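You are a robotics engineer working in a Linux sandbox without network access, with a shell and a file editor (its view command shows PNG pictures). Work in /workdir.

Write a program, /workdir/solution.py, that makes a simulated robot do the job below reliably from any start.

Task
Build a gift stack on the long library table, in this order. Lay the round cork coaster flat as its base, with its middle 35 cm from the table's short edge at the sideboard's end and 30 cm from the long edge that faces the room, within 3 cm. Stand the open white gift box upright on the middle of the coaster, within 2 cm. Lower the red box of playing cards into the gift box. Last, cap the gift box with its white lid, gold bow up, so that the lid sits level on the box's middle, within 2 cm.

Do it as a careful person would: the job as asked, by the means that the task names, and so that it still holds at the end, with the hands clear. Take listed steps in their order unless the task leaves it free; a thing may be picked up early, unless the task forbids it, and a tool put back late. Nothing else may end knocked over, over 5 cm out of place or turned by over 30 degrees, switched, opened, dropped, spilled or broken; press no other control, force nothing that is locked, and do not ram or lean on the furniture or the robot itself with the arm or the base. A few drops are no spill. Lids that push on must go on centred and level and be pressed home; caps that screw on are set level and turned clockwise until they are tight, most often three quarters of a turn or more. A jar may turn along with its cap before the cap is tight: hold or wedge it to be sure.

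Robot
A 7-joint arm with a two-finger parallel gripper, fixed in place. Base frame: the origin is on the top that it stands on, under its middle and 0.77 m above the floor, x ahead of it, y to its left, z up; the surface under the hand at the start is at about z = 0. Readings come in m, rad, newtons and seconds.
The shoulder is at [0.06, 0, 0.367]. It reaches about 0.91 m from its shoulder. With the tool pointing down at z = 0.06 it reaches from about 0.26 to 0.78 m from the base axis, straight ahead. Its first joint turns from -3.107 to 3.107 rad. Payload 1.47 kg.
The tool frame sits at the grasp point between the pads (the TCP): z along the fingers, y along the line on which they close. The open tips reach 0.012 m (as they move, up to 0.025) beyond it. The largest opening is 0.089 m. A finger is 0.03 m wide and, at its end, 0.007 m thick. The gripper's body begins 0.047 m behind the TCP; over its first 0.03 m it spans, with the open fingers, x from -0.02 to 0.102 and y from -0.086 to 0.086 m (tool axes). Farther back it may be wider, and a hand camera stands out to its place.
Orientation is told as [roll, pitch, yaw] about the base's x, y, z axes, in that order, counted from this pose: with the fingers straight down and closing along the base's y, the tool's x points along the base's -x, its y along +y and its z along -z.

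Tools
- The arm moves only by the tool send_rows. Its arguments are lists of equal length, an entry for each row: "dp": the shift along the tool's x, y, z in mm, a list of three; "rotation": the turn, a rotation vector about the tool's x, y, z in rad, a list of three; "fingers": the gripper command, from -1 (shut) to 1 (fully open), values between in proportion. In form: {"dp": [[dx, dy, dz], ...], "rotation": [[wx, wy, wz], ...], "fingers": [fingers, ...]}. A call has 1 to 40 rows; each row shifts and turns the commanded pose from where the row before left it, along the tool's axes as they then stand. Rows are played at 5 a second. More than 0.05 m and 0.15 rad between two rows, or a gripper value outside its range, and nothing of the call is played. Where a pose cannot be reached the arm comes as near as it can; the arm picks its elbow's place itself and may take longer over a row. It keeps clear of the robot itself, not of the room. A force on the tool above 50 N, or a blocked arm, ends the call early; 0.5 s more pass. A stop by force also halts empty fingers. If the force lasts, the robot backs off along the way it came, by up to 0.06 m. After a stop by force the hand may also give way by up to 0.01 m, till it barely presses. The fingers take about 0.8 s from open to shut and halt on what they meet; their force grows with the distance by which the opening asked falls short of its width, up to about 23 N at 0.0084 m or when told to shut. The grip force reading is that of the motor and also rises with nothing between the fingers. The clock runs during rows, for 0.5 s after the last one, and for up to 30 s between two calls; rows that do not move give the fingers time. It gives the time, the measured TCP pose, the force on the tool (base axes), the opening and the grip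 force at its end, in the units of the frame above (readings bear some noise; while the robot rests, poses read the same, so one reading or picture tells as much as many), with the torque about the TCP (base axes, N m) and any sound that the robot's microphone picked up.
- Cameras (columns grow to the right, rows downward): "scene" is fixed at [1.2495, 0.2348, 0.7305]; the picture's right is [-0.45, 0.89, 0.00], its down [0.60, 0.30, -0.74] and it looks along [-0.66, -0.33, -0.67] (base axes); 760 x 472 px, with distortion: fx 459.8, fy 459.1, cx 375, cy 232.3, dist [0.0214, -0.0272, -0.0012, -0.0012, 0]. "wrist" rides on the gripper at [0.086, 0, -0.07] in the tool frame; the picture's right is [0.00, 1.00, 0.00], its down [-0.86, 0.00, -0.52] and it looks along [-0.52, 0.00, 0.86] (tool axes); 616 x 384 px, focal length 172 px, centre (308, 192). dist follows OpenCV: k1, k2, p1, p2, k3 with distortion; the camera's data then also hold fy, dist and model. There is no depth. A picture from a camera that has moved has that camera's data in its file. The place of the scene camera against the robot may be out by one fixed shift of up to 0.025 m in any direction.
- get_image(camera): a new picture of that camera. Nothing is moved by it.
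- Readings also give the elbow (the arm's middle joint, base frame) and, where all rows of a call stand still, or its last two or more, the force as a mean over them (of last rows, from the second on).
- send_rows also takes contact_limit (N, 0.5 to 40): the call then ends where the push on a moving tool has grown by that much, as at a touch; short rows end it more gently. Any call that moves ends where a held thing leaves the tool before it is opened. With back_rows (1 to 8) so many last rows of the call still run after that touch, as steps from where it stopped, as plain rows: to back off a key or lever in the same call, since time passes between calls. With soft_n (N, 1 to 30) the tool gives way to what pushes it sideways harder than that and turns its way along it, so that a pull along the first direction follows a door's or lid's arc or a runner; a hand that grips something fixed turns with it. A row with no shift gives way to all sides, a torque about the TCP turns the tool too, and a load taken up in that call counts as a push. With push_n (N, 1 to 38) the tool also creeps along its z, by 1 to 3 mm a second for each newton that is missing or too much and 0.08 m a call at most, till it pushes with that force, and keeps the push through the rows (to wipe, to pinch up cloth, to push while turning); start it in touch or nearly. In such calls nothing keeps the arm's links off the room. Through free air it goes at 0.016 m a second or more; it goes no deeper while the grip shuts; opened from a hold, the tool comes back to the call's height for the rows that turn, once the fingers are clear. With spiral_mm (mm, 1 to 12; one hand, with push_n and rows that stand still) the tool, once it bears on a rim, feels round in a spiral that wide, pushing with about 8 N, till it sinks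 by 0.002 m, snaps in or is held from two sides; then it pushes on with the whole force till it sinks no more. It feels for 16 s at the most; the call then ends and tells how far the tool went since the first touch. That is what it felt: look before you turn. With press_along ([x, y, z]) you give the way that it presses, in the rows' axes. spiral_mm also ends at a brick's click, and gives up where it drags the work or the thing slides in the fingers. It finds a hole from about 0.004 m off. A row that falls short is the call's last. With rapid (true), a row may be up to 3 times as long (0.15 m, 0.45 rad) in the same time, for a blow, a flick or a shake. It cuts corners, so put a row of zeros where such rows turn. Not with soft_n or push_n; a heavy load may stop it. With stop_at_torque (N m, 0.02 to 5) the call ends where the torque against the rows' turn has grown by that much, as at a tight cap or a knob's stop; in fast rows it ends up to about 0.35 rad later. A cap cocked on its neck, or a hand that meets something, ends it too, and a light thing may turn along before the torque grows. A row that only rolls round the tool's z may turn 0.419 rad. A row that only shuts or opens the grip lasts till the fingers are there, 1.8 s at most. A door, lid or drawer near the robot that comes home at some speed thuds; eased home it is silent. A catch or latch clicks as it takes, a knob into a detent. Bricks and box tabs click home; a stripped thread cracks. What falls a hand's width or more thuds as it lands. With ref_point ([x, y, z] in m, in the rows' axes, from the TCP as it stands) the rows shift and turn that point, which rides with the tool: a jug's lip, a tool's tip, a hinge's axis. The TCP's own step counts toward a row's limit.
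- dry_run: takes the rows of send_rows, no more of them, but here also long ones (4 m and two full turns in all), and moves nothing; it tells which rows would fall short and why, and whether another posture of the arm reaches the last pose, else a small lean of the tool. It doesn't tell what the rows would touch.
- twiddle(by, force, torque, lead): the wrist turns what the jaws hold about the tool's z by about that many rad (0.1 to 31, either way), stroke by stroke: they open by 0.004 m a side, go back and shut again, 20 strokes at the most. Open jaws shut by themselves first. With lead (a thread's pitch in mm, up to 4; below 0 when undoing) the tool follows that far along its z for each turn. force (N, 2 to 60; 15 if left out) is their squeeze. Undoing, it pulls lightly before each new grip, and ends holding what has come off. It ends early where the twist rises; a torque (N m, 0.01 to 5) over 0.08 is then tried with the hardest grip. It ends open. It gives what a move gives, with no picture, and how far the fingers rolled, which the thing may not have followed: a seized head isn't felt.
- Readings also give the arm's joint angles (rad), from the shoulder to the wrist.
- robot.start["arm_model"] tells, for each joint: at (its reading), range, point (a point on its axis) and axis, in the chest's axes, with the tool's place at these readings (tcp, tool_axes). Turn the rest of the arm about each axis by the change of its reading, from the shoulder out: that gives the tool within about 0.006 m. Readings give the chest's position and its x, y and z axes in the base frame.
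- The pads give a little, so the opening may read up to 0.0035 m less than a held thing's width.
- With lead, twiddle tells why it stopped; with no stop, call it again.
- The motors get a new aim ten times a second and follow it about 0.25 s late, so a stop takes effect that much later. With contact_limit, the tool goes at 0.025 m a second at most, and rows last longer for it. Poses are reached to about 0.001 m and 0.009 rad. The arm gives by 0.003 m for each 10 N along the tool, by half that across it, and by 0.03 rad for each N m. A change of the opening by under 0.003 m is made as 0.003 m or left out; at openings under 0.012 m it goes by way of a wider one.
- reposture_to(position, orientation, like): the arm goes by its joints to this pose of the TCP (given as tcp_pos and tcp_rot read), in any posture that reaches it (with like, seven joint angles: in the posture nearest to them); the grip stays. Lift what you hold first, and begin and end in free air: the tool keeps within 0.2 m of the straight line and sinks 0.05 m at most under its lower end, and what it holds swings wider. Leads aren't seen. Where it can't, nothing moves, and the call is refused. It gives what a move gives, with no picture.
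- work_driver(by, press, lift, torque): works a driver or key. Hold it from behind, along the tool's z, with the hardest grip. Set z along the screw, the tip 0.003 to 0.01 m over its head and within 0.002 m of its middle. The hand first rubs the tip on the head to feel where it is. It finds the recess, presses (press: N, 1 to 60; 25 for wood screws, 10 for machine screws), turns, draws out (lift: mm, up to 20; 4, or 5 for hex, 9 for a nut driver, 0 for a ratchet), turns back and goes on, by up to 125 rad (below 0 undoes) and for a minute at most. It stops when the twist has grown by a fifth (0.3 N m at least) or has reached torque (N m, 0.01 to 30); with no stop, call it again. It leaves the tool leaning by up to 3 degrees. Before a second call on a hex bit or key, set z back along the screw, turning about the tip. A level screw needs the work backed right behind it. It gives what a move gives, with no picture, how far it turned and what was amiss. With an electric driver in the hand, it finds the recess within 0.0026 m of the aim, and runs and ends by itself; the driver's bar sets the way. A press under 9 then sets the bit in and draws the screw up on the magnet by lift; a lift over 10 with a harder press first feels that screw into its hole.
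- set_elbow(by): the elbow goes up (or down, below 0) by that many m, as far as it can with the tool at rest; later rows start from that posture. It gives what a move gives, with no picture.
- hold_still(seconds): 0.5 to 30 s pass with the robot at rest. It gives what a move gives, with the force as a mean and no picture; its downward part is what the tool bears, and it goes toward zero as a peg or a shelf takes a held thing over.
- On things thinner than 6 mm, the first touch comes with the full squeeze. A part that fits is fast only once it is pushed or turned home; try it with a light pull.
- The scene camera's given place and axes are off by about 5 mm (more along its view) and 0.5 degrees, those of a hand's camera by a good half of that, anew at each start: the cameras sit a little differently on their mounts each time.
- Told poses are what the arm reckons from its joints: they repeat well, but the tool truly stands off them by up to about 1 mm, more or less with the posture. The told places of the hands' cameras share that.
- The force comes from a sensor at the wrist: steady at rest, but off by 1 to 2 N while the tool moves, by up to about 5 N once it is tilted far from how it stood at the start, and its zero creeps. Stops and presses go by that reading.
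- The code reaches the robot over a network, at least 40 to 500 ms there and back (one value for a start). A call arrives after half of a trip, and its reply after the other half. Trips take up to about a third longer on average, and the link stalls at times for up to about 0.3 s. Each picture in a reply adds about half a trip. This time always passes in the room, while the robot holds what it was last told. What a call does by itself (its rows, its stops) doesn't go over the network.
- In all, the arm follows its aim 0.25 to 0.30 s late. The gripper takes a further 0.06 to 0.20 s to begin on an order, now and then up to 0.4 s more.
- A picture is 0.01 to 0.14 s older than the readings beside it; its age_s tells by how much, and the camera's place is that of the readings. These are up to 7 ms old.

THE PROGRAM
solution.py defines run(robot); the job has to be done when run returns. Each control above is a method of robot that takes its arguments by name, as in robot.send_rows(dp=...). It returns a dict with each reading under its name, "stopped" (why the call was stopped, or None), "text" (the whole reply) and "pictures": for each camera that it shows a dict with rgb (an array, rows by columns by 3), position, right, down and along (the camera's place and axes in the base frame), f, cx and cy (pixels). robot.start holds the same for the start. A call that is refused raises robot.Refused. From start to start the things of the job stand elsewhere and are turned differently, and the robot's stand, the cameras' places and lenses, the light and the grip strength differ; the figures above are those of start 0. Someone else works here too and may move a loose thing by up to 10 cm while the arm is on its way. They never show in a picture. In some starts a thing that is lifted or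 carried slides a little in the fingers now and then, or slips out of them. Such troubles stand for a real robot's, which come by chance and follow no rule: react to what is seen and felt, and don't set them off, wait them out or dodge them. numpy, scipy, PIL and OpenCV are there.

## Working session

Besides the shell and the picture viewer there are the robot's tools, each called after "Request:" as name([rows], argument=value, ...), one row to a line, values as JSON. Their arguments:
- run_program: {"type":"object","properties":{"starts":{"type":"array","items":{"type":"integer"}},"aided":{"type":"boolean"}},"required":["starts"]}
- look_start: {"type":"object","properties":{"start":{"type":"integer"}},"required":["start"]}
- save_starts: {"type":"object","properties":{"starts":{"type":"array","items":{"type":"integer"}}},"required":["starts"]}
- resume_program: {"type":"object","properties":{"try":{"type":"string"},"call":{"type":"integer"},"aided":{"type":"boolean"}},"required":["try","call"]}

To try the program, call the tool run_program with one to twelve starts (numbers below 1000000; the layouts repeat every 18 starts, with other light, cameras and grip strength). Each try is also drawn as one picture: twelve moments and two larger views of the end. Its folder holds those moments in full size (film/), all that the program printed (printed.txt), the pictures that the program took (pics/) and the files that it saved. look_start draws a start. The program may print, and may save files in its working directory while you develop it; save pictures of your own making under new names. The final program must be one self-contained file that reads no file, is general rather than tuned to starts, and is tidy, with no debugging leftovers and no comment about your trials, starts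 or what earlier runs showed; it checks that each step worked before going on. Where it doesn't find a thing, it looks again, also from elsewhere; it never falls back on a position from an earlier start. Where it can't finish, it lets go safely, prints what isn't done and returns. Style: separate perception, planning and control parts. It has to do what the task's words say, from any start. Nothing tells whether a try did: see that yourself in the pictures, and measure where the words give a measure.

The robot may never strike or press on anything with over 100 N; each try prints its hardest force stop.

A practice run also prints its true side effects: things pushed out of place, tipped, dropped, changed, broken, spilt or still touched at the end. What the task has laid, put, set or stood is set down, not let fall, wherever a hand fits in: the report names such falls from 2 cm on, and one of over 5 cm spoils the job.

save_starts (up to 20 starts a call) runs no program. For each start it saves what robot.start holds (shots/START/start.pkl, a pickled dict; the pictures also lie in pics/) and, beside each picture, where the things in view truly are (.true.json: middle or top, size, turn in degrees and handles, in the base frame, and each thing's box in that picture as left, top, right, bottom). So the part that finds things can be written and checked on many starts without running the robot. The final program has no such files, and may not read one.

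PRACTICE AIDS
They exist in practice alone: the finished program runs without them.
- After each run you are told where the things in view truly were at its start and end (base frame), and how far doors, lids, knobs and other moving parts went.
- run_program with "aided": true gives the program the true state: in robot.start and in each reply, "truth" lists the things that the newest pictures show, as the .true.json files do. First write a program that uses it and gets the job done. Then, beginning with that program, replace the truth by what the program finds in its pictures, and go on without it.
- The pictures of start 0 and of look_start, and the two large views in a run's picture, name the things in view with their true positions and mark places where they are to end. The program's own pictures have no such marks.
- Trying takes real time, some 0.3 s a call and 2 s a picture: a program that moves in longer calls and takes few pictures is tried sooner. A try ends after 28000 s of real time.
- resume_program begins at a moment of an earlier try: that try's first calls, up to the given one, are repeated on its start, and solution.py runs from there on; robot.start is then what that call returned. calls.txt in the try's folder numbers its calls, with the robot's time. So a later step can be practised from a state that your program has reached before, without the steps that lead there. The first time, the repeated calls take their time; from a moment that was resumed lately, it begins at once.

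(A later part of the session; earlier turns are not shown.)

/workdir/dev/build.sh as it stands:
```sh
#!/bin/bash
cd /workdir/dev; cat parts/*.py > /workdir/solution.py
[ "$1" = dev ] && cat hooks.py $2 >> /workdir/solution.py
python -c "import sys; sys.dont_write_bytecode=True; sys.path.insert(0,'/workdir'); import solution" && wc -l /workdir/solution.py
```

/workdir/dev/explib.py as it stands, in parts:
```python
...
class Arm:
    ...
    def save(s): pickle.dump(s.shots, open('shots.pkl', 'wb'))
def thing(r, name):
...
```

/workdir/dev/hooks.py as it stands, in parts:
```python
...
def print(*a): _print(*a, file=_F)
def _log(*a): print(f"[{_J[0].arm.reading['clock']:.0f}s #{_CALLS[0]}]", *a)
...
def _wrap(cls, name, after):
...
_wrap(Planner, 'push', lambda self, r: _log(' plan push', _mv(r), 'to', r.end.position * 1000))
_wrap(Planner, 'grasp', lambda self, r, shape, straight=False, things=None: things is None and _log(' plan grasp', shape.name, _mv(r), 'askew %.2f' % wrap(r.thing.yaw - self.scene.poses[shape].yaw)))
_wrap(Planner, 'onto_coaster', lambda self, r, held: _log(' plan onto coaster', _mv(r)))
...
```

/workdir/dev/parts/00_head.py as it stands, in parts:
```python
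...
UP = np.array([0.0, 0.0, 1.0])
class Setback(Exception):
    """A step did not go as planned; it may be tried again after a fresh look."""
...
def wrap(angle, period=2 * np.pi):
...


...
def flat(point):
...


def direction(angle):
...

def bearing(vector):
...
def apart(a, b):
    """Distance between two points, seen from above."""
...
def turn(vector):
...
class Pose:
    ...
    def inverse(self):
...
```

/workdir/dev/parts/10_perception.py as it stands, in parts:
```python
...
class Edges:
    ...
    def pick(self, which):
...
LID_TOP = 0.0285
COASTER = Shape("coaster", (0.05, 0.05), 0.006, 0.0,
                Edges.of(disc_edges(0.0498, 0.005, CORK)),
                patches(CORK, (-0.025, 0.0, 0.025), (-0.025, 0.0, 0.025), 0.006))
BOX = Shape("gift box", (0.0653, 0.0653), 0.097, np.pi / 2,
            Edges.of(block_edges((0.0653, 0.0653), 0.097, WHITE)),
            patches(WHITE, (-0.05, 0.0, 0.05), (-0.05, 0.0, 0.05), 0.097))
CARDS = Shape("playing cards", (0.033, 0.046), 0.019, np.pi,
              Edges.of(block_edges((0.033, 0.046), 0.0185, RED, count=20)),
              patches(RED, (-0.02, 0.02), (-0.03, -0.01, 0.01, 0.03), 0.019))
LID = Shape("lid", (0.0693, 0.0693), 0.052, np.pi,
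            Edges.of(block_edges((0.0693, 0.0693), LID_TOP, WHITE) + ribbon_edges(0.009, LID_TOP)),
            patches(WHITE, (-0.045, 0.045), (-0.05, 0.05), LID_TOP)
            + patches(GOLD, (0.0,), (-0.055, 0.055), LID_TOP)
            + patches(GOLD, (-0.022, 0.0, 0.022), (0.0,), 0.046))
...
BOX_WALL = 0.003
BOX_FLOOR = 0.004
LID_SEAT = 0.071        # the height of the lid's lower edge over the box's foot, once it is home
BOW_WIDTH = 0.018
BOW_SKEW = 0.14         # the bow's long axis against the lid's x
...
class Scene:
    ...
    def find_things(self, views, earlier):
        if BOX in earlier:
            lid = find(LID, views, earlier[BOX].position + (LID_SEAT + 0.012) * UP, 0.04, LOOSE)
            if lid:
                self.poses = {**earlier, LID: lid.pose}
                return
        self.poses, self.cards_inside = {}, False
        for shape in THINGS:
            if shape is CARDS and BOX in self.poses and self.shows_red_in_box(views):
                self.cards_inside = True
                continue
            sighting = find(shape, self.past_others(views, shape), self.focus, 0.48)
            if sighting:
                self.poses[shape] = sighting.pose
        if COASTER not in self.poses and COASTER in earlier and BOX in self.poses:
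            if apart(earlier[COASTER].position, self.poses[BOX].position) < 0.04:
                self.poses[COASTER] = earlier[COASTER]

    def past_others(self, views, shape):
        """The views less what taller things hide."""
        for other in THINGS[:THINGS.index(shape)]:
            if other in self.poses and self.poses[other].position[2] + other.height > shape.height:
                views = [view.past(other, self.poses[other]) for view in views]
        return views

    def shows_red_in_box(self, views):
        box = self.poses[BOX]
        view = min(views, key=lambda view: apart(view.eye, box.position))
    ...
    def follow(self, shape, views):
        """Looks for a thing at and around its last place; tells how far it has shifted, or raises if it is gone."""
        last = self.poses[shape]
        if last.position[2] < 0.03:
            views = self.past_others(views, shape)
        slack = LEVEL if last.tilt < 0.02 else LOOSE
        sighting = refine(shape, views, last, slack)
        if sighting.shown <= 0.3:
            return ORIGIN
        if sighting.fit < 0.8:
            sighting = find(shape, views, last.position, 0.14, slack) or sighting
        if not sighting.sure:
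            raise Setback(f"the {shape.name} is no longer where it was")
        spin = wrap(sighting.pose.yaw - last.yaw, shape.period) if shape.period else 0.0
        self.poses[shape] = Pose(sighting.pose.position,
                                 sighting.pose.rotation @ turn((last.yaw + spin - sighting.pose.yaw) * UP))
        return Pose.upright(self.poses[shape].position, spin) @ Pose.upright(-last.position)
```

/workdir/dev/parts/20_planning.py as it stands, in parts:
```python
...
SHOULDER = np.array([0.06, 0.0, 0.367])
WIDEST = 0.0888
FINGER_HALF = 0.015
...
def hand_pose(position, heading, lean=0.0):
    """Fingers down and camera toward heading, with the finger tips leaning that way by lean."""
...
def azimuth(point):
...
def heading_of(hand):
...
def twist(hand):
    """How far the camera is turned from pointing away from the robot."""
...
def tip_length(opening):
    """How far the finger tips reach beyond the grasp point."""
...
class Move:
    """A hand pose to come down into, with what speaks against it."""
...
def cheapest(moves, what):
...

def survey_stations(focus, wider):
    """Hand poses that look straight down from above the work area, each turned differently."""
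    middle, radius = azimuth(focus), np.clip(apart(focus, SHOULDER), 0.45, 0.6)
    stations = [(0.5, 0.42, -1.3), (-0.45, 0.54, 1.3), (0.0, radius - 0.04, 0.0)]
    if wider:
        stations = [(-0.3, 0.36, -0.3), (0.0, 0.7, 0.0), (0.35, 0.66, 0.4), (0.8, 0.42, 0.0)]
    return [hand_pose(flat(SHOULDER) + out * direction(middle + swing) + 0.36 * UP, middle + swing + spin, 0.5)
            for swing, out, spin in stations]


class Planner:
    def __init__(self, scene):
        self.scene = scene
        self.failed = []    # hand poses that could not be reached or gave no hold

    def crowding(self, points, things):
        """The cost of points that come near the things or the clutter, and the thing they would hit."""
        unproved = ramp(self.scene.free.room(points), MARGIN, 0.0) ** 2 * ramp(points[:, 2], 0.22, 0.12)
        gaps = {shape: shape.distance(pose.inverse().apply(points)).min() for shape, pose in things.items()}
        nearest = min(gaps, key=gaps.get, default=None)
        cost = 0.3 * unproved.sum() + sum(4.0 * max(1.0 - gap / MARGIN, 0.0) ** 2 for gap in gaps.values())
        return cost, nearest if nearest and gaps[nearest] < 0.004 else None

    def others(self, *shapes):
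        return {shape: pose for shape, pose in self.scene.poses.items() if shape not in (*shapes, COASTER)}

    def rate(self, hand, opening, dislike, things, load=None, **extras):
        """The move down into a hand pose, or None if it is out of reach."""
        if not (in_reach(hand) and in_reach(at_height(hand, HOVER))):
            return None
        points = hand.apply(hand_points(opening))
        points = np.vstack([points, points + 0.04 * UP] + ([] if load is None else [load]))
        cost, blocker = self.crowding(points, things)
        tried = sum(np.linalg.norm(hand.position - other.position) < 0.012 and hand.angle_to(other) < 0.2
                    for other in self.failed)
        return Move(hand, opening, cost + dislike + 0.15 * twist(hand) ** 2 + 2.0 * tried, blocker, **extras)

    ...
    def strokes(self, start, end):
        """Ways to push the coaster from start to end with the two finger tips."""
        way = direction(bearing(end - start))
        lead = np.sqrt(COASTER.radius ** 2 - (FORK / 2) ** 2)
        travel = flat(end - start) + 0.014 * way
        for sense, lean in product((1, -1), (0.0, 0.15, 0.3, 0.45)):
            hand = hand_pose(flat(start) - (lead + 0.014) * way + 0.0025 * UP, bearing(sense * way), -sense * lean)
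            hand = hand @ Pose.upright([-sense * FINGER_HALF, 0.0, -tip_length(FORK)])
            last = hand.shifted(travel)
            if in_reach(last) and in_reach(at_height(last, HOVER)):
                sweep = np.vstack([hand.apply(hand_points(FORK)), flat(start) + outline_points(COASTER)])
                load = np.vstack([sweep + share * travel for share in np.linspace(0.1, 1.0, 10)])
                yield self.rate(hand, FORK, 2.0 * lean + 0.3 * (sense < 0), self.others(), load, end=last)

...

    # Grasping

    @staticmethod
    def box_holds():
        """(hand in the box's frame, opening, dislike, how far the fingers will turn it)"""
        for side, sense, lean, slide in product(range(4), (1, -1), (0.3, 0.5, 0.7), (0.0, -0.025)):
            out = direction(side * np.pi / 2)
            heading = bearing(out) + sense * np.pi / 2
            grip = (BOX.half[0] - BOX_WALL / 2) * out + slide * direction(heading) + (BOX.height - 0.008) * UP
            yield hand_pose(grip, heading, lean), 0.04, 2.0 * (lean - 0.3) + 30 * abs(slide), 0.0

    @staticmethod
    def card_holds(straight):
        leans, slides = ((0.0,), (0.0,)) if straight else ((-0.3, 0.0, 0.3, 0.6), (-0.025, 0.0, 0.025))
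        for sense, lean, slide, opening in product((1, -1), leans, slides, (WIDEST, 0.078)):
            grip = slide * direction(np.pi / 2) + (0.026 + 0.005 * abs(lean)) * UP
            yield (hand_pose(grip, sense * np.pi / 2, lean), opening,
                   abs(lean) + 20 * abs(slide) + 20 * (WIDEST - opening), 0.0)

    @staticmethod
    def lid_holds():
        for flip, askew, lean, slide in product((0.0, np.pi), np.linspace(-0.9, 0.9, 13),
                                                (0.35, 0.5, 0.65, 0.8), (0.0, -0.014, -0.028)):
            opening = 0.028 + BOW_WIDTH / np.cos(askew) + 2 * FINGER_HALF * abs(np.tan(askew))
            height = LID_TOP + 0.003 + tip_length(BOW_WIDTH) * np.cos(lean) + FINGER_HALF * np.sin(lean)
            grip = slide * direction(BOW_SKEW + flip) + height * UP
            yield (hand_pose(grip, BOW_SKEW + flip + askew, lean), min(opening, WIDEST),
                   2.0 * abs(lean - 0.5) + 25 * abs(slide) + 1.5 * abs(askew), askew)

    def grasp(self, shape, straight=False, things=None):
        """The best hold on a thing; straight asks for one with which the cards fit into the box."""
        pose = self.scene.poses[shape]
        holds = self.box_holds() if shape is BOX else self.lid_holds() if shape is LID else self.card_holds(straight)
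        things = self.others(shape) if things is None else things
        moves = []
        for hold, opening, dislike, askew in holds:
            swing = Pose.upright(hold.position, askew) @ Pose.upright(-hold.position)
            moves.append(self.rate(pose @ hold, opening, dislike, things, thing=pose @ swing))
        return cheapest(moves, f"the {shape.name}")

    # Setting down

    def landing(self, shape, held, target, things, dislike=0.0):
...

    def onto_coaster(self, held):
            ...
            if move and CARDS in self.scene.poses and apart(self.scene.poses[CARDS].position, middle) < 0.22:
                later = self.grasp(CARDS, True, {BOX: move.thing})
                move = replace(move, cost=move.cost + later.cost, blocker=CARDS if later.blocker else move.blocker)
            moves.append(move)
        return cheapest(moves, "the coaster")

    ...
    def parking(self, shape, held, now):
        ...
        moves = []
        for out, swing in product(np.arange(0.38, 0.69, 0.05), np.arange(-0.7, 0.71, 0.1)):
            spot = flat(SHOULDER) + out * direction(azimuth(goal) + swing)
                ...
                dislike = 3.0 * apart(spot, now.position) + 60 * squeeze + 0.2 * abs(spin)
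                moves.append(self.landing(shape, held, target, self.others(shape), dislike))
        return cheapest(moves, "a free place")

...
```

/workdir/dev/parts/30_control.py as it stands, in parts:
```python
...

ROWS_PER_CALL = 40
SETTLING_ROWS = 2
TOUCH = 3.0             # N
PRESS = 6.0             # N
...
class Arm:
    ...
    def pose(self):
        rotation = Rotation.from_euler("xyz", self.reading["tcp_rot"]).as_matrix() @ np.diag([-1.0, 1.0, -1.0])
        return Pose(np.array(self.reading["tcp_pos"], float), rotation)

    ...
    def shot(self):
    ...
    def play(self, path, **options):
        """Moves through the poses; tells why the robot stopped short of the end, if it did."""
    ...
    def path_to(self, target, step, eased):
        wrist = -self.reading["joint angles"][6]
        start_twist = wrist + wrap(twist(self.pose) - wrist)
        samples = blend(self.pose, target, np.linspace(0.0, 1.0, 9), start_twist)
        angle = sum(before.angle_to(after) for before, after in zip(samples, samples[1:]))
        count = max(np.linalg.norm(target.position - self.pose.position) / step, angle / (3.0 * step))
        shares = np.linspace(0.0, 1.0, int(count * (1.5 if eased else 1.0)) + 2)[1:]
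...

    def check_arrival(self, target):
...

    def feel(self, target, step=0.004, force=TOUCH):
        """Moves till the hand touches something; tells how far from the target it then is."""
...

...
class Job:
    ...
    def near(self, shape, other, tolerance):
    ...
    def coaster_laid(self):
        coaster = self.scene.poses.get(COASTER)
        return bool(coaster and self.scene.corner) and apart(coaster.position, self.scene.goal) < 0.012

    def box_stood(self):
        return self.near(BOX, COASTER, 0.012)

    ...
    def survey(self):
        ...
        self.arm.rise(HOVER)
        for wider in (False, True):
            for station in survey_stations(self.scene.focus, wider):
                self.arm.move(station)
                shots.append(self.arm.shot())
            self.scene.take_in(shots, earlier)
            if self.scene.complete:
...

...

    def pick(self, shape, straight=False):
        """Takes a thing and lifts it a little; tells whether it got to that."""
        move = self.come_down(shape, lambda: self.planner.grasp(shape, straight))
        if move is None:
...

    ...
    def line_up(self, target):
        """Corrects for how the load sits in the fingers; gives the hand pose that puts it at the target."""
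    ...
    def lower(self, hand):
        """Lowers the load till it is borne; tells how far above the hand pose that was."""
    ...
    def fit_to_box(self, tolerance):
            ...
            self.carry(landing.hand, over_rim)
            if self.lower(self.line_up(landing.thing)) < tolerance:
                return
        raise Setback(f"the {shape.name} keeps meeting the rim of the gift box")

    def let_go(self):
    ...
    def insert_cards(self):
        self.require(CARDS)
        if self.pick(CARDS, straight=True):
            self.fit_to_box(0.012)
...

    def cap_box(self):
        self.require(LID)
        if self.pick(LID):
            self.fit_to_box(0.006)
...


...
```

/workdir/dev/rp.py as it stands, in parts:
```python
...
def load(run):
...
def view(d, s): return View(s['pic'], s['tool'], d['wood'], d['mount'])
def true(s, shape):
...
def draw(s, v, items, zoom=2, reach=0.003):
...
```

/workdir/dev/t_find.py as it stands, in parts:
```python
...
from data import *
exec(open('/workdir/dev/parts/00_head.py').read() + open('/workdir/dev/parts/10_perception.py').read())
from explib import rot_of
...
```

```bash
cd /workdir/dev; python - <<'E'
def sub(s, a, b):
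    assert s.count(a) == 1, (s.count(a), a)
    return s.replace(a, b)
def between(s, a, b, new):
    i = s.index(a); j = s.index(b, i)
    return s[:i] + new + s[j:]

s = open('parts/10_perception.py').read()
s = sub(s, '''            if sighting:
                self.poses[shape] = sighting.pose
        if COASTER not in self.poses and COASTER in earlier and BOX in self.poses:
            if apart(earlier[COASTER].position, self.poses[BOX].position) < 0.04:
                self.poses[COASTER] = earlier[COASTER]
''', '''            if sighting:
                self.poses[shape] = sighting.pose
        if COASTER not in self.poses and COASTER in earlier and BOX in self.poses:
            if apart(earlier[COASTER].position, self.poses[BOX].position) < 0.04:
                self.poses[COASTER] = earlier[COASTER]
        self.poses = {shape: self.at_rest(shape, pose) for shape, pose in self.poses.items()}

    def at_rest(self, shape, pose):
        """The pose with the height that its support gives it, if it lies flat."""
        if pose.tilt > 0.02 or pose.position[2] > 0.014:
            return pose
        coaster = self.poses.get(COASTER)
        on_coaster = shape is not COASTER and coaster and apart(coaster.position, pose.position) < coaster_radius
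        return Pose.upright(flat(pose.position) + (COASTER.height if on_coaster else 0.0) * UP, pose.yaw)
'''.replace('coaster_radius', 'COASTER.radius'))
s = sub(s, '''        self.poses[shape] = Pose(sighting.pose.position,
                                 sighting.pose.rotation @ turn((last.yaw + spin - sighting.pose.yaw) * UP))
''', '''        like_last = Pose.upright(np.zeros(3), last.yaw + spin - sighting.pose.yaw)
        self.poses[shape] = self.at_rest(shape, sighting.pose @ like_last)
''')
s = sub(s, '''LID_SEAT = 0.071        # the height of the lid's lower edge over the box's foot, once it is home
''', '''LID_INSIDE = 0.066      # half the width inside the lid's skirt
LID_SEAT = 0.071        # the height of the lid's lower edge over the box's foot, once it is home
''')
open('parts/10_perception.py', 'w').write(s)

s = open('parts/20_planning.py').read()
s = between(s, "def survey_stations", "class Planner", '''def survey_stations(focus, wider):
    """Hand poses that look down on the work area, from above it and from both sides."""
    middle, radius = azimuth(focus), np.clip(apart(focus, SHOULDER), 0.5, 0.58)
    stations = [(0.0, radius - 0.04, 0.0, 0.5), (-0.45, radius, -1.5, 0.0), (0.3, radius, 1.5, 0.0)]
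    if wider:
        stations = [(0.6, 0.5, 0.0, 0.5), (0.3, 0.42, 0.0, 0.0), (-0.3, 0.42, 0.0, 0.0),
                    (-0.25, 0.72, 0.0, 0.5), (0.15, 0.72, 0.0, 0.5)]
    return [hand_pose(flat(SHOULDER) + out * direction(middle + swing) + 0.36 * UP, middle + swing + spin, lean)
            for swing, out, spin, lean in stations]


def hooking_poses(seat):
    """The lid's way onto the box, which leaves it too little play to come straight down.

    Tilted, it dips one corner beside that of the box, draws it in, and is laid level with the walls in touch.
    """
    out = max((direction((quarter + 0.5) * np.pi / 2) for quarter in range(4)),
              key=lambda diagonal: seat.rotation @ diagonal @ direction(azimuth(seat.position)))
    corner = np.sqrt(2) * LID_INSIDE * out
    return [seat @ Pose(corner + aside * out + (BOX.height - LID_SEAT - dip) * UP, turn(tilt * np.cross(UP, out)))
            @ Pose.upright(-corner)
            for tilt, aside, dip in ((0.15, 0.007, -0.01), (0.15, 0.007, 0.008), (0.15, -0.0045, 0.008),
                                     (0.0, -0.007, 0.009), (0.0, 0.0, 0.011))]


''')
s = sub(s, "(lead + 0.014) * way + 0.0025 * UP", "(lead + 0.014) * way + 0.0018 * UP")
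s = sub(s, "        return Move(hand, opening, cost + dislike + 0.15 * twist(hand) ** 2 + 2.0 * tried, blocker, **extras)",
 '''        sideways = hand.rotation[:, 2] @ direction(azimuth(hand.position) + np.pi / 2)
        strain = 0.15 * twist(hand) ** 2 + 4.0 * sideways ** 2
        return Move(hand, opening, cost + dislike + strain + 2.0 * tried, blocker, **extras)''')
s = between(s, "    @staticmethod\n    def box_holds", "    # Setting down", '''    @staticmethod
    def box_holds():
        """(hand in the thing's frame, opening, dislike, how far the fingers will turn the thing)"""
        for side, sense, lean, slide in product(range(4), (1, -1), (0.0, 0.15, 0.3, 0.5, 0.7), (0.0, -0.025)):
            out = direction(side * np.pi / 2)
            heading = bearing(out) + sense * np.pi / 2
            grip = (BOX.half[0] - BOX_WALL / 2) * out + slide * direction(heading) + (BOX.height - 0.008) * UP
            yield hand_pose(grip, heading, lean), 0.04, 4.0 * lean ** 2 + 30 * abs(slide), 0.0

    @staticmethod
    def card_holds(neat):
        leans, slides = ((0.0,), (0.0,)) if neat else ((-0.6, -0.3, 0.0, 0.3, 0.6), (-0.025, 0.0, 0.025))
        for sense, lean, slide, opening in product((1, -1), leans, slides, (WIDEST, 0.078)):
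            grip = slide * direction(np.pi / 2) + (0.026 + 0.002 * abs(lean)) * UP
            yield (hand_pose(grip, sense * np.pi / 2, lean), opening,
                   abs(lean) + 20 * abs(slide) + 40 * (WIDEST - opening), 0.0)

    @staticmethod
    def lid_holds(neat):
        leans, slides = ((0.0, 0.12, 0.24, 0.36), (0.0,)) if neat else (np.arange(7) * 0.15, (0.0, -0.014, -0.028))
        for flip, askew, lean, slide in product((0.0, np.pi), np.linspace(-0.9, 0.9, 13), leans, slides):
            opening = 0.028 + BOW_WIDTH / np.cos(askew) + 2 * FINGER_HALF * abs(np.tan(askew))
            height = LID_TOP + 0.0025 + tip_length(BOW_WIDTH) * np.cos(lean) + FINGER_HALF * np.sin(lean)
            grip = slide * direction(BOW_SKEW + flip) + height * UP
            yield (hand_pose(grip, BOW_SKEW + flip + askew, lean), min(opening, WIDEST),
                   3.0 * lean ** 2 + 25 * abs(slide) + 1.5 * abs(askew), askew)

    def grasps(self, shape, neat, things):
        pose = self.scene.poses[shape]
        holds = self.box_holds() if shape is BOX else self.lid_holds(neat) if shape is LID else self.card_holds(neat)
        for hold, opening, dislike, askew in holds:
            swing = Pose.upright(hold.position, askew) @ Pose.upright(-hold.position)
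            yield self.rate(pose @ hold, opening, dislike, things, thing=pose @ swing)

    def grasp(self, shape, neat=False):
        """The best hold on a thing. A neat hold is one with which the cards or the lid can be fitted to the box;
        where that is much worse than any hold, the thing is named as being in its own way."""
        best = cheapest(self.grasps(shape, False, self.others(shape)), f"the {shape.name}")
        if not neat:
            return best
        moves = [move for move in self.grasps(shape, True, self.others(shape)) if move and not move.blocker]
        return cheapest(moves + [replace(best, cost=best.cost + 3.0, blocker=shape)], f"the {shape.name}")

''')
s = sub(s, '''                later = self.grasp(CARDS, True, {BOX: move.thing})
                move = replace(move, cost=move.cost + later.cost, blocker=CARDS if later.blocker else move.blocker)
''', '''                later = min(filter(None, self.grasps(CARDS, True, {BOX: move.thing})),
                            key=lambda grasp: grasp.cost, default=None)
                if later:
                    move = replace(move, cost=move.cost + later.cost, blocker=CARDS if later.blocker else move.blocker)
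''')
s = sub(s, "for out, swing in product(np.arange(0.38, 0.69, 0.05), np.arange(-0.7, 0.71, 0.1)):", "for out, swing in product(np.arange(0.38, 0.71, 0.04), np.arange(-0.7, 0.71, 0.07)):")
s = sub(s, '''                moves.append(self.landing(shape, held, target, self.others(shape), dislike))
''', '''                move = self.landing(shape, held, target, self.others(shape), dislike)
                if move and shape is not BOX:
                    upright = hand_pose(spot + 0.03 * UP, heading_of(move.hand))
                    again = self.rate(upright, WIDEST, 0.0, self.others(shape))
                    move = again and replace(move, cost=move.cost + again.cost)
                moves.append(move)
''')
open('parts/20_planning.py', 'w').write(s)

s = open('parts/30_control.py').read()
s = sub(s, '''        wrist = -self.reading["joint angles"][6]
        start_twist = wrist + wrap(twist(self.pose) - wrist)
''', '''        start_twist = twist(self.pose)
        if abs(start_twist) > 2.4:
            wrist = -self.reading["joint angles"][6]
            start_twist = wrist + wrap(start_twist - wrist)
''')
s = sub(s, '''    def feel(self''', '''    def unwind(self, target):
        """Goes to a pose high in free air, and there out of any posture with a flipped wrist or shoulder."""
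        self.play(self.path_to(target, 0.045, eased=True) + [target] * SETTLING_ROWS)
        joints = self.reading["joint angles"]
        if max(abs(joints[2]), abs(joints[4])) > 1.3:
            try:
                self.reading = self.robot.reposture_to(
                    position=target.position.tolist(),
                    orientation=Rotation.from_matrix(target.rotation @ DOWNWARD).as_euler("xyz").tolist(),
                    like=[float(azimuth(target.position)), 0.0, 0.0, 1.7, 0.0, 1.0, 0.0])
            except self.robot.Refused as refusal:
                print(f"The arm keeps its posture: {refusal}")
            self.move(target)
        self.check_arrival(target)

    def feel(self''')
s = sub(s, '''        rotation = Rotation.from_euler("xyz", self.reading["tcp_rot"]).as_matrix() @ np.diag([-1.0, 1.0, -1.0])
''', '''        rotation = Rotation.from_euler("xyz", self.reading["tcp_rot"]).as_matrix() @ DOWNWARD
''')
s = sub(s, "ROWS_PER_CALL = 40\n", "DOWNWARD = np.diag([-1.0, 1.0, -1.0])      # the tool's axes at an orientation of zero\nROWS_PER_CALL = 40\n")
s = sub(s, '''        for wider in (False, True):
            for station in survey_stations(self.scene.focus, wider):
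                self.arm.move(station)
                shots.append(self.arm.shot())
''', '''        for wider in (False, True):
            for station in survey_stations(self.scene.focus, wider):
                (self.arm.move if shots else self.arm.unwind)(station)
                shots.append(self.arm.shot())
''')
s = sub(s, '''    def pick(self, shape, straight=False):''', '''    def pick(self, shape, neat=False):''')
s = sub(s, "self.planner.grasp(shape, straight))", "self.planner.grasp(shape, neat))")
s = sub(s, "self.pick(CARDS, straight=True)", "self.pick(CARDS, neat=True)")
s = sub(s, "        if self.pick(LID):", "        if self.pick(LID, neat=True):")
s = sub(s, '''            if self.lower(self.line_up(landing.thing)) < tolerance:
                return
        raise Setback(f"the {shape.name} keeps meeting the rim of the gift box")
''', '''            hand = self.line_up(landing.thing)
            if (shape is CARDS or self.hook_on(landing.thing)) and self.lower(hand) < tolerance:
                return
        raise Setback(f"the {shape.name} keeps meeting the rim of the gift box")

    def hook_on(self, seat):
        """Works the lid's skirt over the rim; tells whether that went without a stop."""
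        above, *way = (pose @ self.held.inverse() for pose in hooking_poses(seat))
        self.arm.move(above, step=0.015)
        return all(self.arm.feel(hand, step=0.002, force=PRESS) < 0.002 for hand in way)
''')
s = sub(s, "count = max(np.linalg.norm(target.position - self.pose.position) / step, angle / (3.0 * step))", "count = max(np.linalg.norm(target.position - self.pose.position) / step, angle / min(8.0 * step, 0.135))")
s = sub(s, '''        return bool(coaster and self.scene.corner) and apart(coaster.position, self.scene.goal) < 0.012
''', '''        tolerance = 0.02 if self.box_stood() else 0.01
        return bool(coaster and self.scene.corner) and apart(coaster.position, self.scene.goal) < tolerance
''')
s = sub(s, "return self.near(BOX, COASTER, 0.012)", "return self.near(BOX, COASTER, 0.015 if self.scene.cards_inside else 0.009)")
open('parts/30_control.py', 'w').write(s)

s = open('hooks.py').read()
s = sub(s, "lambda self, r, shape, straight=False, things=None: things is None and _log(", "lambda self, r, shape, neat=False: _log(")
s += '''_wrap(Job, 'hook_on', lambda self, r, seat: _log(' hooked', r))
'''
open('hooks.py', 'w').write(s)
E
./build.sh dev
cat > show.sh <<'E'
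#!/bin/bash
# compact log of a run
grep -v "   q \[" /workdir/runs/$1/log.txt | sed -e 's/stopped in row \([0-9]*\): the force on the tool changed by as much as was as[a-z]*/touch row \1/; s/playing cards/cards/g; s/gift box/box/g; s/ tilt 0\.[0-4]\/0//g; s/blocker None//; s/askew -\?0.00//; s/  */ /g; s/\[ /[/g; s/ \]/]/g; s/ \[\]$//' | cut -c1-${2:-210}
E
chmod +x show.sh
```

```text
1345 /workdir/solution.py
```

Request:
run_program(starts=[25,19], aided=true)

```text
start 25: the program ran to its end; ended at 413 s after 148 calls; force stops 0; side effects: none; picture: runs/014_start25/film.png
truly, at the start (base frame, m): coaster middle [0.445, 0.015, 0.003], turned -1.0 degrees; left part of the library table top [0.67, -0.25, 0.0], turned 0.0 degrees; gift box middle [0.79, -0.021, 0.049], turned -170.0 degrees; pack of cards middle [0.609, -0.426, 0.01], turned -30.0 degrees; box lid middle [0.853, -0.291, 0.026], turned 127.0 degrees; pillar candle middle [0.17, -0.39, 0.06], turned 180.0 degrees; water bowl middle [0.35, -0.39, 0.034], turned 180.0 degrees; spray bottle trigger middle [0.452, -0.588, 0.225], turned to -0.0 degrees (shut 0.0, open 20.0); jar candle middle [0.2, -0.21, 0.045], turned 180.0 degrees; spray bottle middle [0.42, -0.57, 0.135], turned 150.0 degrees; succulent middle [0.24, -0.55, 0.053], turned 180.0 degrees; bud vase middle [0.04, -0.36, 0.075], turned 180.0 degrees; door key middle [0.1, -0.27, 0.001], turned 30.0 degrees; glass vase middle [0.07, -0.54, 0.11], turned 180.0 degrees
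truly, at the end (base frame, m): left part of the library table top [0.67, -0.25, 0.0], turned 0.0 degrees; gift box middle [0.597, -0.151, 0.055], turned -180.0 degrees; box lid middle [0.597, -0.15, 0.103], turned -180.0 degrees
truly, parts that move: spray bottle trigger turns from 0 (shut) to 20 (open) degrees: -0 at the start, -0 to -0 on the way, -0 at the end; radio tuning knob turns from 0 (shut) to 270 (open) degrees: 0 at the start, 0 to 0 on the way, 0 at the end; radio volume knob turns from 0 (shut) to 270 (open) degrees: 0 at the start, 0 to 0 on the way, 0 at the end
Setback: the lid came down on something.
Setback: the lid came down on something.
The gift stack is built.

start 19: the program ran to its end; ended at 395 s after 155 calls; force stops 0; side effects: none; picture: runs/014_start19/film.png
truly, at the start (base frame, m): coaster middle [0.373, 0.057, 0.003], turned -177.0 degrees; left part of the library table top [0.62, -0.25, 0.0], turned 0.0 degrees; gift box middle [0.716, 0.069, 0.049], turned -59.0 degrees; pack of cards middle [0.433, -0.353, 0.01], turned 19.0 degrees; box lid middle [0.736, -0.325, 0.026], turned 163.0 degrees
truly, at the end (base frame, m): left part of the library table top [0.62, -0.25, 0.0], turned 0.0 degrees; gift box middle [0.547, -0.147, 0.055], turned -104.0 degrees; box lid middle [0.547, -0.147, 0.103], turned 166.0 degrees
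truly, parts that move: spray bottle trigger turns from 0 (shut) to 20 (open) degrees: -0 at the start, -0 to -0 on the way, -0 at the end; radio tuning knob turns from 0 (shut) to 270 (open) degrees: 0 at the start, 0 to 0 on the way, 0 at the end; radio volume knob turns from 0 (shut) to 270 (open) degrees: 0 at the start, 0 to 0 on the way, 0 at the end
Setback: the hand met something on its way down.
Setback: the arm fell short of its aim.
The gift stack is built.
```

```bash
cd /workdir; for r in $(ls runs | tail -2); do echo == $r; dev/show.sh $r; done
```

```text
== 014_start19
[25s #8] SURVEY box err [-0.3 0.3 -0.5] -0.2d | lid err [-1.6 1.3 0.] -0.5d | cards err [-0.5 2.4 -0.5] -0.4d | coaster err [0.8 1.2 0.] 0.0d | inside False goal [-0.5 1. 0.] shots 3
[25s #8] plan push cost 0.77 at [328. 112.1 23.8] twist -1.26 lean 0.00 open 55 to [512.8 -105.7 23.8]
[40s #10] follow coaster err [-1.9 1.4 0.] 0.0d 
[46s #12] follow coaster err [-2.1 0.3 -0.] 0.0d 
[86s #25] SURVEY box err [-0.3 0.6 -0.5] -0.3d | lid err [-1.9 1.5 0.] -0.5d | cards err [-0. 2.5 -0.5] -0.4d | coaster err [-1.1 1.8 0.] 0.0d | inside False goal [-0.5 1. 0.] shots 8
[86s #25] plan grasp box cost 0.02 at [683.1 124.4 89.] twist 0.34 lean 0.00 open 40 
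[86s #25] plan onto coaster cost 0.02 at [544.9 -83.4 95.] twist 0.17 lean 0.00 open 40 
[86s #25] plan grasp box cost 0.02 at [683.1 124.4 89.] twist 0.34 lean 0.00 open 40 
[93s #27] follow box err [-1.6 0. -0.5] -0.4d 
[97s #29] follow box err [-1.7 -0.4 -0.5] -0.2d 
[104s #34] hold box err [-1.6 -0.7 -1.8] -0.4d in hand [-0.1 63.9 91.] gap 0.0027
[104s #34] plan onto coaster cost 0.02 at [560.7 -85.2 96.9] twist -0.09 lean 0.01 open 40 
[110s #37] hold box err [-1.7 0.5 -1.8] -0.8d in hand [-0.3 64.2 91.3] gap 0.0027
[115s #40] stop touch row 9 z 0.0956 F [-0.3, 0.0, 0.7] M [0.02, 0.01, 0.0] gap 0.0027
[115s #40] lowered box above -1.6
[138s #50] SURVEY box err [-0.9 1.6 -0.5] -0.5d | lid err [-1.1 1.4 0.] -0.5d | cards err [-0.4 2.9 -0.5] -0.8d | coaster err [-1.1 1.8 0.] 0.0d | inside False goal [-0.5 1. 0.] shots 15
[138s #50] plan grasp cards cost 3.69 at [432.6 -350.1 26.] twist -0.50 lean 0.00 open 78 
[150s #52] follow cards err [-2.6 4. -0.5] -0.4d 
[156s #54] follow cards err [-2.2 2.3 -0.5] -0.3d 
[160s #56] stop touch row 10 z 0.0329 F [0.5, 0.5, 1.0] M [-0.03, 0.05, -0.01] gap 0.0784
Setback: the hand met something on its way down.
[190s #66] SURVEY box err [-1. 1.4 -0.5] -0.7d | lid err [-1.6 1.3 0.] -0.6d | cards err [-0.2 2.4 -0.5] -0.6d | coaster err [-1.1 1.8 0.] 0.0d | inside False goal [-0.5 1. 0.] shots 20
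[190s #66] plan grasp cards cost 5.48 at [440.7 -374.4 27.2] twist -0.47 lean -0.60 open 89 blocker cards 
[190s #66] plan grasp cards cost 2.48 at [440.7 -374.4 27.2] twist -0.47 lean -0.60 open 89 
[190s #66] plan grasp cards cost 2.48 at [440.7 -374.4 27.2] twist -0.47 lean -0.60 open 89 
[201s #68] follow cards err [-1.9 1.9 -0.5] -0.2d 
[207s #70] follow cards err [-2.3 2.6 -0.5] -0.2d 
[215s #75] hold cards err [-0.2 3.2 -14.] -0.7d tilt 17.1/0 in hand [4.3 -0.5 47.5] gap 0.066
Setback: the arm fell short of its aim.
[218s #76] plan parking cost 2.43 at [391.2 -249.1 32.9] twist 0.03 lean -0.90 open 89 
[223s #79] hold cards err [-5. 2.4 1.8] -0.2d tilt 17.3/17 in hand [-7.8 1.1 39.3] gap 0.066
[225s #81] hold cards err [-7.1 1.6 -1.5] -0.4d tilt 0.7/0 in hand [-7.9 2.4 40.7] gap 0.066
[235s #84] stop touch row 9 z 0.0281 F [-0.4, -0.3, -0.2] M [0.02, -0.09, -0.04] gap 0.066
[235s #84] lowered cards above -1.6
[260s #94] SURVEY box err [-1.1 1.6 -0.5] -0.7d | lid err [-1.6 1.3 0.] -0.5d | cards err [-0.1 2.3 -0.5] 0.1d | coaster err [-1.1 1.8 0.] 0.0d | inside False goal [-0.5 1. 0.] shots 28
[260s #94] plan grasp cards cost 0.02 at [369.9 -227.7 26.] twist 0.01 lean 0.00 open 89 
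[270s #96] follow cards err [-5.1 2.9 -0.5] 0.4d 
[276s #98] follow cards err [-3.2 0.1 -0.5] 0.2d 
[284s #103] hold cards err [-3.3 0.5 -1.8] -1.0d tilt 0.7/0 in hand [-0.1 1. 27.7] gap 0.066
[288s #106] follow box err [-2. 0.6 -0.5] -0.7d 
[292s #109] hold cards err [-2. 1.5 -1.6] -0.4d tilt 0.8/1 in hand [0.6 1. 27.] gap 0.066
[302s #112] stop touch row 9 z 0.0355 F [-1.0, 0.1, 0.0] M [-0.06, -0.11, -0.01] gap 0.066
[302s #112] lowered cards above -1.5
[327s #122] SURVEY box err [-1.1 1.7 -0.5] -0.6d | lid err [-1.6 1.2 0.] -0.6d | coaster err [-1.1 1.8 0.] 0.0d | inside True goal [-0.5 1. 0.] shots 36
[327s #122] plan grasp lid cost 1.37 at [734.4 -323.8 59.9] twist 0.28 lean 0.36 open 46 
[334s #124] follow lid err [-0.9 0.5 -0.] -0.4d 
[339s #126] follow lid err [-1.1 0.2 0.] -0.4d 
[347s #131] hold lid err [-1. -0.5 -1.] -0.1d tilt 0.8/0 in hand [-21.3 0.2 56.5] gap 0.018
[352s #134] follow box err [-0.8 -0.4 -0.5] -0.6d 
[357s #137] hold lid err [-1.5 -0.9 -0.9] -0.5d tilt 0.0/1 in hand [-21.5 0.5 56.5] gap 0.018
[368s #143] hooked True
[370s #144] stop touch row 11 z 0.1359 F [-1.1, -0.4, -0.8] M [0.04, -0.18, 0.03] gap 0.018
[370s #144] lowered lid above -1.5
[372s #145] stop touch row 6 z 0.1354 F [-1.3, -0.3, 1.0] M [0.05, -0.28, 0.0] gap 0.018
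[395s #155] SURVEY box err [-0.8 -1.4 -0.5] -0.6d | coaster err [-1.1 1.8 0.] 0.0d | lid err [-0.7 0.3 -0.7] -0.2d tilt 1.2/0 | inside True goal [-0.5 1. 0.] shots 44
The gift stack is built.
cpu 29 clock 394.9 mount [1.2 -0.4 -0.2]
== 014_start25
[26s #7] SURVEY box err [0.9 -0.5 -0.5] -0.1d | lid err [0.7 -1.7 0.] -0.7d | cards err [-0.3 -1.5 -0.5] -0.2d | coaster err [-0.1 0.3 0.] 0.0d | inside False goal [-2.8 -4.5 0.] shots 3
[26s #7] plan push cost 0.33 at [397.7 67.9 23.8] twist -1.04 lean 0.00 open 55 to [559.3 -112.2 23.8]
[41s #9] follow coaster err [0.1 0.6 -0.] 0.0d 
[48s #11] follow coaster err [0.4 -0. 0.] 0.0d 
[91s #24] SURVEY box err [0.5 -0.3 -0.5] -0.3d | lid err [0.7 -1.1 -0.] -0.4d | cards err [0.3 -1.1 -0.5] -0.3d | coaster err [0.6 -0.3 0.] 0.0d | inside False goal [-2.8 -4.5 0.] shots 8
[91s #24] plan grasp box cost 0.09 at [779.7 41.6 89.] twist 0.11 lean 0.15 open 40 
[91s #24] plan onto coaster cost 0.03 at [596.6 -89.5 95.] twist 0.17 lean 0.15 open 40 
[91s #24] plan grasp box cost 0.09 at [779.7 41.6 89.] twist 0.11 lean 0.15 open 40 
[100s #26] follow box err [-0.1 -0.3 -0.5] -0.3d 
[105s #28] follow box err [-0.2 -0.5 -0.5] -0.1d 
[115s #33] hold box err [-0.6 -1.5 -0.7] -0.1d in hand [-12.6 64.2 88.2] gap 0.0027
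[115s #33] plan onto coaster cost 0.03 at [596.7 -89.3 95.2] twist 0.16 lean 0.14 open 40 
[121s #36] hold box err [-0.5 -1.1 -0.5] 0.1d in hand [-12.4 64.3 88.2] gap 0.0027
[127s #39] stop touch row 9 z 0.0945 F [-0.5, -0.4, 0.3] M [0.1, -0.05, 0.0] gap 0.0027
[127s #39] lowered box above -0.8
[154s #49] SURVEY box err [0.4 0.1 -0.5] 0.3d | lid err [1.1 -0.9 0.] -0.4d | cards err [0.6 -1.3 -0.5] -0.2d | coaster err [0.6 -0.3 0.] 0.0d | inside False goal [-2.8 -4.5 0.] shots 15
[154s #49] plan grasp cards cost 1.37 at [609.6 -427.3 26.] twist 1.70 lean 0.00 open 89 
[163s #51] follow cards err [-1.1 -1.3 -0.5] -0.4d 
[170s #53] follow cards err [-1.3 -1.4 -0.5] -0.5d 
[180s #58] hold cards err [-1.7 -1.4 -0.6] -0.6d in hand [0.2 -0.3 26.9] gap 0.066
[188s #61] follow box err [0.2 -0.8 -0.5] 0.3d 
[194s #64] hold cards err [0.1 -0.2 -0.1] 0.2d in hand [1.5 0.2 26.8] gap 0.066
[205s #67] stop touch row 8 z 0.0367 F [0.6, 0.2, 0.0] M [0.05, 0.09, -0.02] gap 0.066
[205s #67] lowered cards above -0.1
[238s #79] SURVEY box err [0.3 -0.2 -0.5] -0.1d | lid err [0.6 -0.9 0.] -0.4d | coaster err [0.6 -0.3 0.] 0.0d | inside True goal [-2.8 -4.5 0.] shots 23
[238s #79] plan grasp lid cost 5.73 at [833.9 -271.9 60.3] twist -0.30 lean 0.60 open 51 blocker lid askew 0.15
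[238s #79] plan grasp lid cost 2.73 at [833.9 -271.9 60.3] twist -0.30 lean 0.60 open 51 askew 0.15
[238s #79] plan grasp lid cost 2.73 at [833.9 -271.9 60.3] twist -0.30 lean 0.60 open 51 askew 0.15
[248s #81] follow lid err [-0.1 -0.5 0.] -0.3d 
[254s #83] follow lid err [-0.4 -0.1 0.] -0.2d 
[263s #88] hold lid err [-0.5 -0.3 -0.6] 0.2d in hand [-10.8 0.7 66.] gap 0.018
[263s #88] plan parking cost 1.52 at [603.2 -395.1 60.6] twist -0.01 lean 0.60 open 40 
[270s #91] hold lid err [-0.6 -1.2 0.6] -0.5d tilt 0.5/1 in hand [-10.9 0.6 65.5] gap 0.018
[275s #93] stop touch row 7 z 0.1703 F [0.3, -1.2, -1.5] M [0.2, -0.06, 0.15] gap 0.018
[281s #94] stop touch row 24 z 0.1286 F [-0.4, -1.9, -0.9] M [0.15, -0.11, 0.13] gap 0.018
[282s #95] stop touch row 3 z 0.1283 F [-0.4, -1.4, -0.8] M [0.14, -0.11, 0.13] gap 0.018
[282s #95] lowered lid above 68.0
Setback: the lid came down on something.
[282s #95] plan parking cost 0.71 at [603.6 -395.3 60.3] twist -0.01 lean 0.60 open 40 
[286s #98] hold lid err [-0.6 -1.2 0.3] 0.1d in hand [-10.9 0.5 65.8] gap 0.018
[290s #100] stop touch row 6 z 0.1767 F [-0.1, -0.1, -1.7] M [0.25, -0.09, 0.18] gap 0.018
[295s #101] stop touch row 18 z 0.1445 F [0.3, -1.1, -2.1] M [0.31, -0.07, 0.19] gap 0.018
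[297s #102] stop touch row 5 z 0.1401 F [0.3, 0.4, -1.2] M [0.27, -0.04, 0.19] gap 0.018
[299s #103] stop touch row 6 z 0.1322 F [0.3, -1.1, -1.9] M [0.31, -0.04, 0.18] gap 0.018
[299s #103] lowered lid above 71.8
Setback: the lid came down on something.
[301s #104] stop touch row 4 z 0.1285 F [0.1, -1.0, -1.0] M [0.21, -0.08, 0.18] gap 0.018
[302s #105] stop touch row 2 z 0.1284 F [0.3, -1.4, -0.8] M [0.21, -0.04, 0.15] gap 0.018
[329s #115] SURVEY box err [0.3 -0.2 -0.5] -0.3d | lid err [0.2 -1.3 -0.] 0.1d | coaster err [0.6 -0.3 0.] 0.0d | inside True goal [-2.8 -4.5 0.] shots 31
[329s #115] plan grasp lid cost 0.10 at [616.2 -410.3 57.9] twist -0.01 lean 0.12 open 46 
[339s #117] follow lid err [-0.1 -0.8 0.] 0.0d 
[345s #119] follow lid err [-0.2 -0.6 0.] 0.1d 
[354s #124] hold lid err [-1.1 -1.5 0.5] -0.4d tilt 1.1/0 in hand [-7.1 0.5 56.4] gap 0.018
[361s #127] follow box err [0. 0.1 -0.5] -0.3d 
[366s #130] hold lid err [-1.1 -0.3 0.4] 0.2d tilt 1.2/1 in hand [-8.4 0.3 57.] gap 0.018
[380s #136] hooked True
[383s #137] stop touch row 10 z 0.1343 F [0.2, -0.2, 0.6] M [0.03, 0.09, 0.01] gap 0.018
[383s #137] lowered lid above -0.3
[385s #138] stop touch row 6 z 0.1337 F [0.4, -0.2, 0.2] M [-0.04, -0.05, 0.01] gap 0.018
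[412s #148] SURVEY box err [-1. -0.9 -0.5] -0.3d | coaster err [0.6 -0.3 0.] 0.0d | lid err [-0.1 -0.7 0.9] 0.1d | inside True goal [-2.8 -4.5 0.] shots 39
The gift stack is built.
cpu 23 clock 412.0 mount [2. -3.5 -0.9]
```

```bash
cd /workdir/dev; cat > /tmp/a.py <<'E'
import sys; sys.path.insert(0,'/workdir/dev')
from rp import *
d = load('014_start25'); ims=[shot(d, c)['pic']['rgb'] for c in (91, 115)]
d = load('014_start19')
for c in (54, 75, 79, 103):
    s = shot(d, c); v = view(d, s); ims.append(draw(s, v, [(CARDS, true(s, CARDS))], 1))
    if c == 103:
        b = v.rgb.max(2); print('P65', np.percentile(b, 65)); print(s['pic']['rgb'][250, 240:280:2].tolist())
save('/tmp/a.png', np.vstack([np.hstack(ims[:3]), np.hstack(ims[3:])]))
E
python /tmp/a.py; grep "   q \[" ../runs/014_start19/log.txt | awk 'NR%4==0' | cut -c1-130
```

```text
P65 166.99538
[[30, 25, 21], [30, 26, 19], [39, 27, 23], [45, 29, 24], [45, 30, 25], [46, 27, 23], [44, 27, 23], [40, 24, 19], [40, 23, 18], [40, 13, 9], [53, 14, 11], [60, 19, 16], [108, 76, 67], [79, 34, 26], [91, 27, 22], [101, 30, 25], [106, 30, 24], [108, 29, 23], [118, 36, 30], [123, 38, 33]]
[40s #9]    q [-0.33, -0.57, 0.78, 2.8, 0.54, 0.85, 0.86] [327.7 112.8 210.2] twist -1.27 lean -0.00 gap 0.0552
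[63s #16]    q [-0.78, 0.71, 0.48, 2.18, -0.79, 0.43, 1.2] [ 509.  -105.5   22.8] twist -0.64 lean -0.01 gap 0.0552
[76s #21]    q [-1.69, 0.22, 1.03, 1.79, -0.2, 1.24, 1.65] [ 435.5 -346.4  360.5] twist -1.50 lean -0.00 gap 0.014
[98s #30]    q [-0.34, 0.95, 0.76, 1.43, -0.7, 1.05, 0.04] [681.8 123.  138.5] twist 0.34 lean -0.01 gap 0.04
[106s #35]    q [-0.34, 0.97, 0.75, 1.44, -0.73, 1.01, 0.05] [681.2 123.1 121.4] twist 0.34 lean 0.00 gap 0.0027
[115s #40]    q [-0.8, 0.64, 0.64, 2.06, -0.64, 0.64, 0.52] [560.7 -85.4  95.6] twist -0.08 lean 0.00 gap 0.0027
[122s #44]    q [-1.02, -0.42, 0.7, 2.44, 0.51, 0.56, -0.37] [ 511.1 -137.5  359.9] twist -0.00 lean 0.50 gap 0.014
[156s #53]    q [-1.54, 0.8, 0.8, 2.02, -0.89, 0.72, 1.08] [ 430.1 -349.8   74.7] twist -0.49 lean 0.00 gap 0.0784
[166s #58]    q [-2.39, 0.58, 2.17, 2.42, -0.82, 0.69, 0.58] [ 510.2 -137.2  359.9] twist 0.00 lean 0.50 gap 0.0136
[201s #67]    q [-0.54, 0.92, -0.59, 1.14, 0.57, 1.81, 0.14] [ 440.5 -374.2  209.5] twist -0.47 lean -0.60 gap 0.0888
[213s #73]    q [-0.56, 1.22, -0.52, 1.14, 0.66, 1.53, 0.06] [ 438.2 -374.    28. ] twist -0.46 lean -0.60 gap 0.066
[223s #78]    q [-0.41, 0.83, -0.31, 1.46, 0.15, 1.79, -0.16] [ 391.3 -248.8  163.1] twist 0.02 lean -0.90 gap 0.066
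[235s #84]    q [-0.38, 0.82, -0.28, 1.83, 0.22, 1.12, -0.17] [ 388.1 -243.3   28.1] twist 0.02 lean -0.59 gap 0.066
[244s #88]    q [-0.11, -0.33, -0.18, 2.46, -0.11, 0.51, 0.08] [ 510.5 -137.5  360.3] twist 0.00 lean 0.50 gap 0.0136
[276s #97]    q [-0.53, 0.31, -0.09, 2.56, 0.11, 0.27, -0.1] [ 366.4 -228.    75.1] twist 0.02 lean 0.00 gap 0.0888
[284s #102]    q [-0.58, 0.4, -0.05, 2.53, 0.09, 0.22, -0.08] [ 367.4 -230.7   51.4] twist 0.02 lean -0.00 gap 0.066
[292s #108]    q [-0.27, 0.38, -0.02, 2.09, -0.0, 0.66, 0.75] [ 545.5 -147.3  150.9] twist -0.74 lean 0.01 gap 0.066
[303s #113]    q [-0.28, 0.67, -0.01, 2.06, 0.03, 0.42, 0.72] [ 546.3 -146.5   35.4] twist -0.75 lean -0.00 gap 0.0724
[317s #118]    q [-0.58, 0.13, -0.18, 1.79, 0.02, 1.23, 1.48] [ 436.7 -347.6  359.8] twist -1.49 lean 0.00 gap 0.014
[341s #127]    q [-0.44, 1.04, -0.04, 1.21, 0.26, 0.56, -0.48] [ 734.8 -324.6  110. ] twist 0.28 lean 0.36 gap 0.046
[349s #132]    q [-0.43, 0.91, -0.06, 1.22, 0.24, 0.68, -0.46] [ 735.3 -324.7  184.7] twist 0.29 lean 0.36 gap 0.018
[358s #138]    q [-0.29, 0.2, 0.01, 2.4, 0.22, 0.19, -0.38] [ 547.3 -147.3  183.5] twist 0.18 lean 0.36 gap 0.018
[366s #142]    q [-0.29, 0.27, 0.03, 2.42, 0.29, 0.09, -0.43] [ 543.4 -141.1  154.7] twist 0.16 lean 0.36 gap 0.018
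[373s #146]    q [-0.32, 0.34, 0.06, 2.4, 0.31, 0.04, -0.46] [ 546.1 -147.   134.9] twist 0.17 lean 0.36 gap 0.04
[385s #151]    q [-0.68, 0.12, -0.07, 1.8, 0.01, 1.22, 1.49] [ 435.5 -347.1  360.9] twist -1.50 lean -0.00 gap 0.014
```

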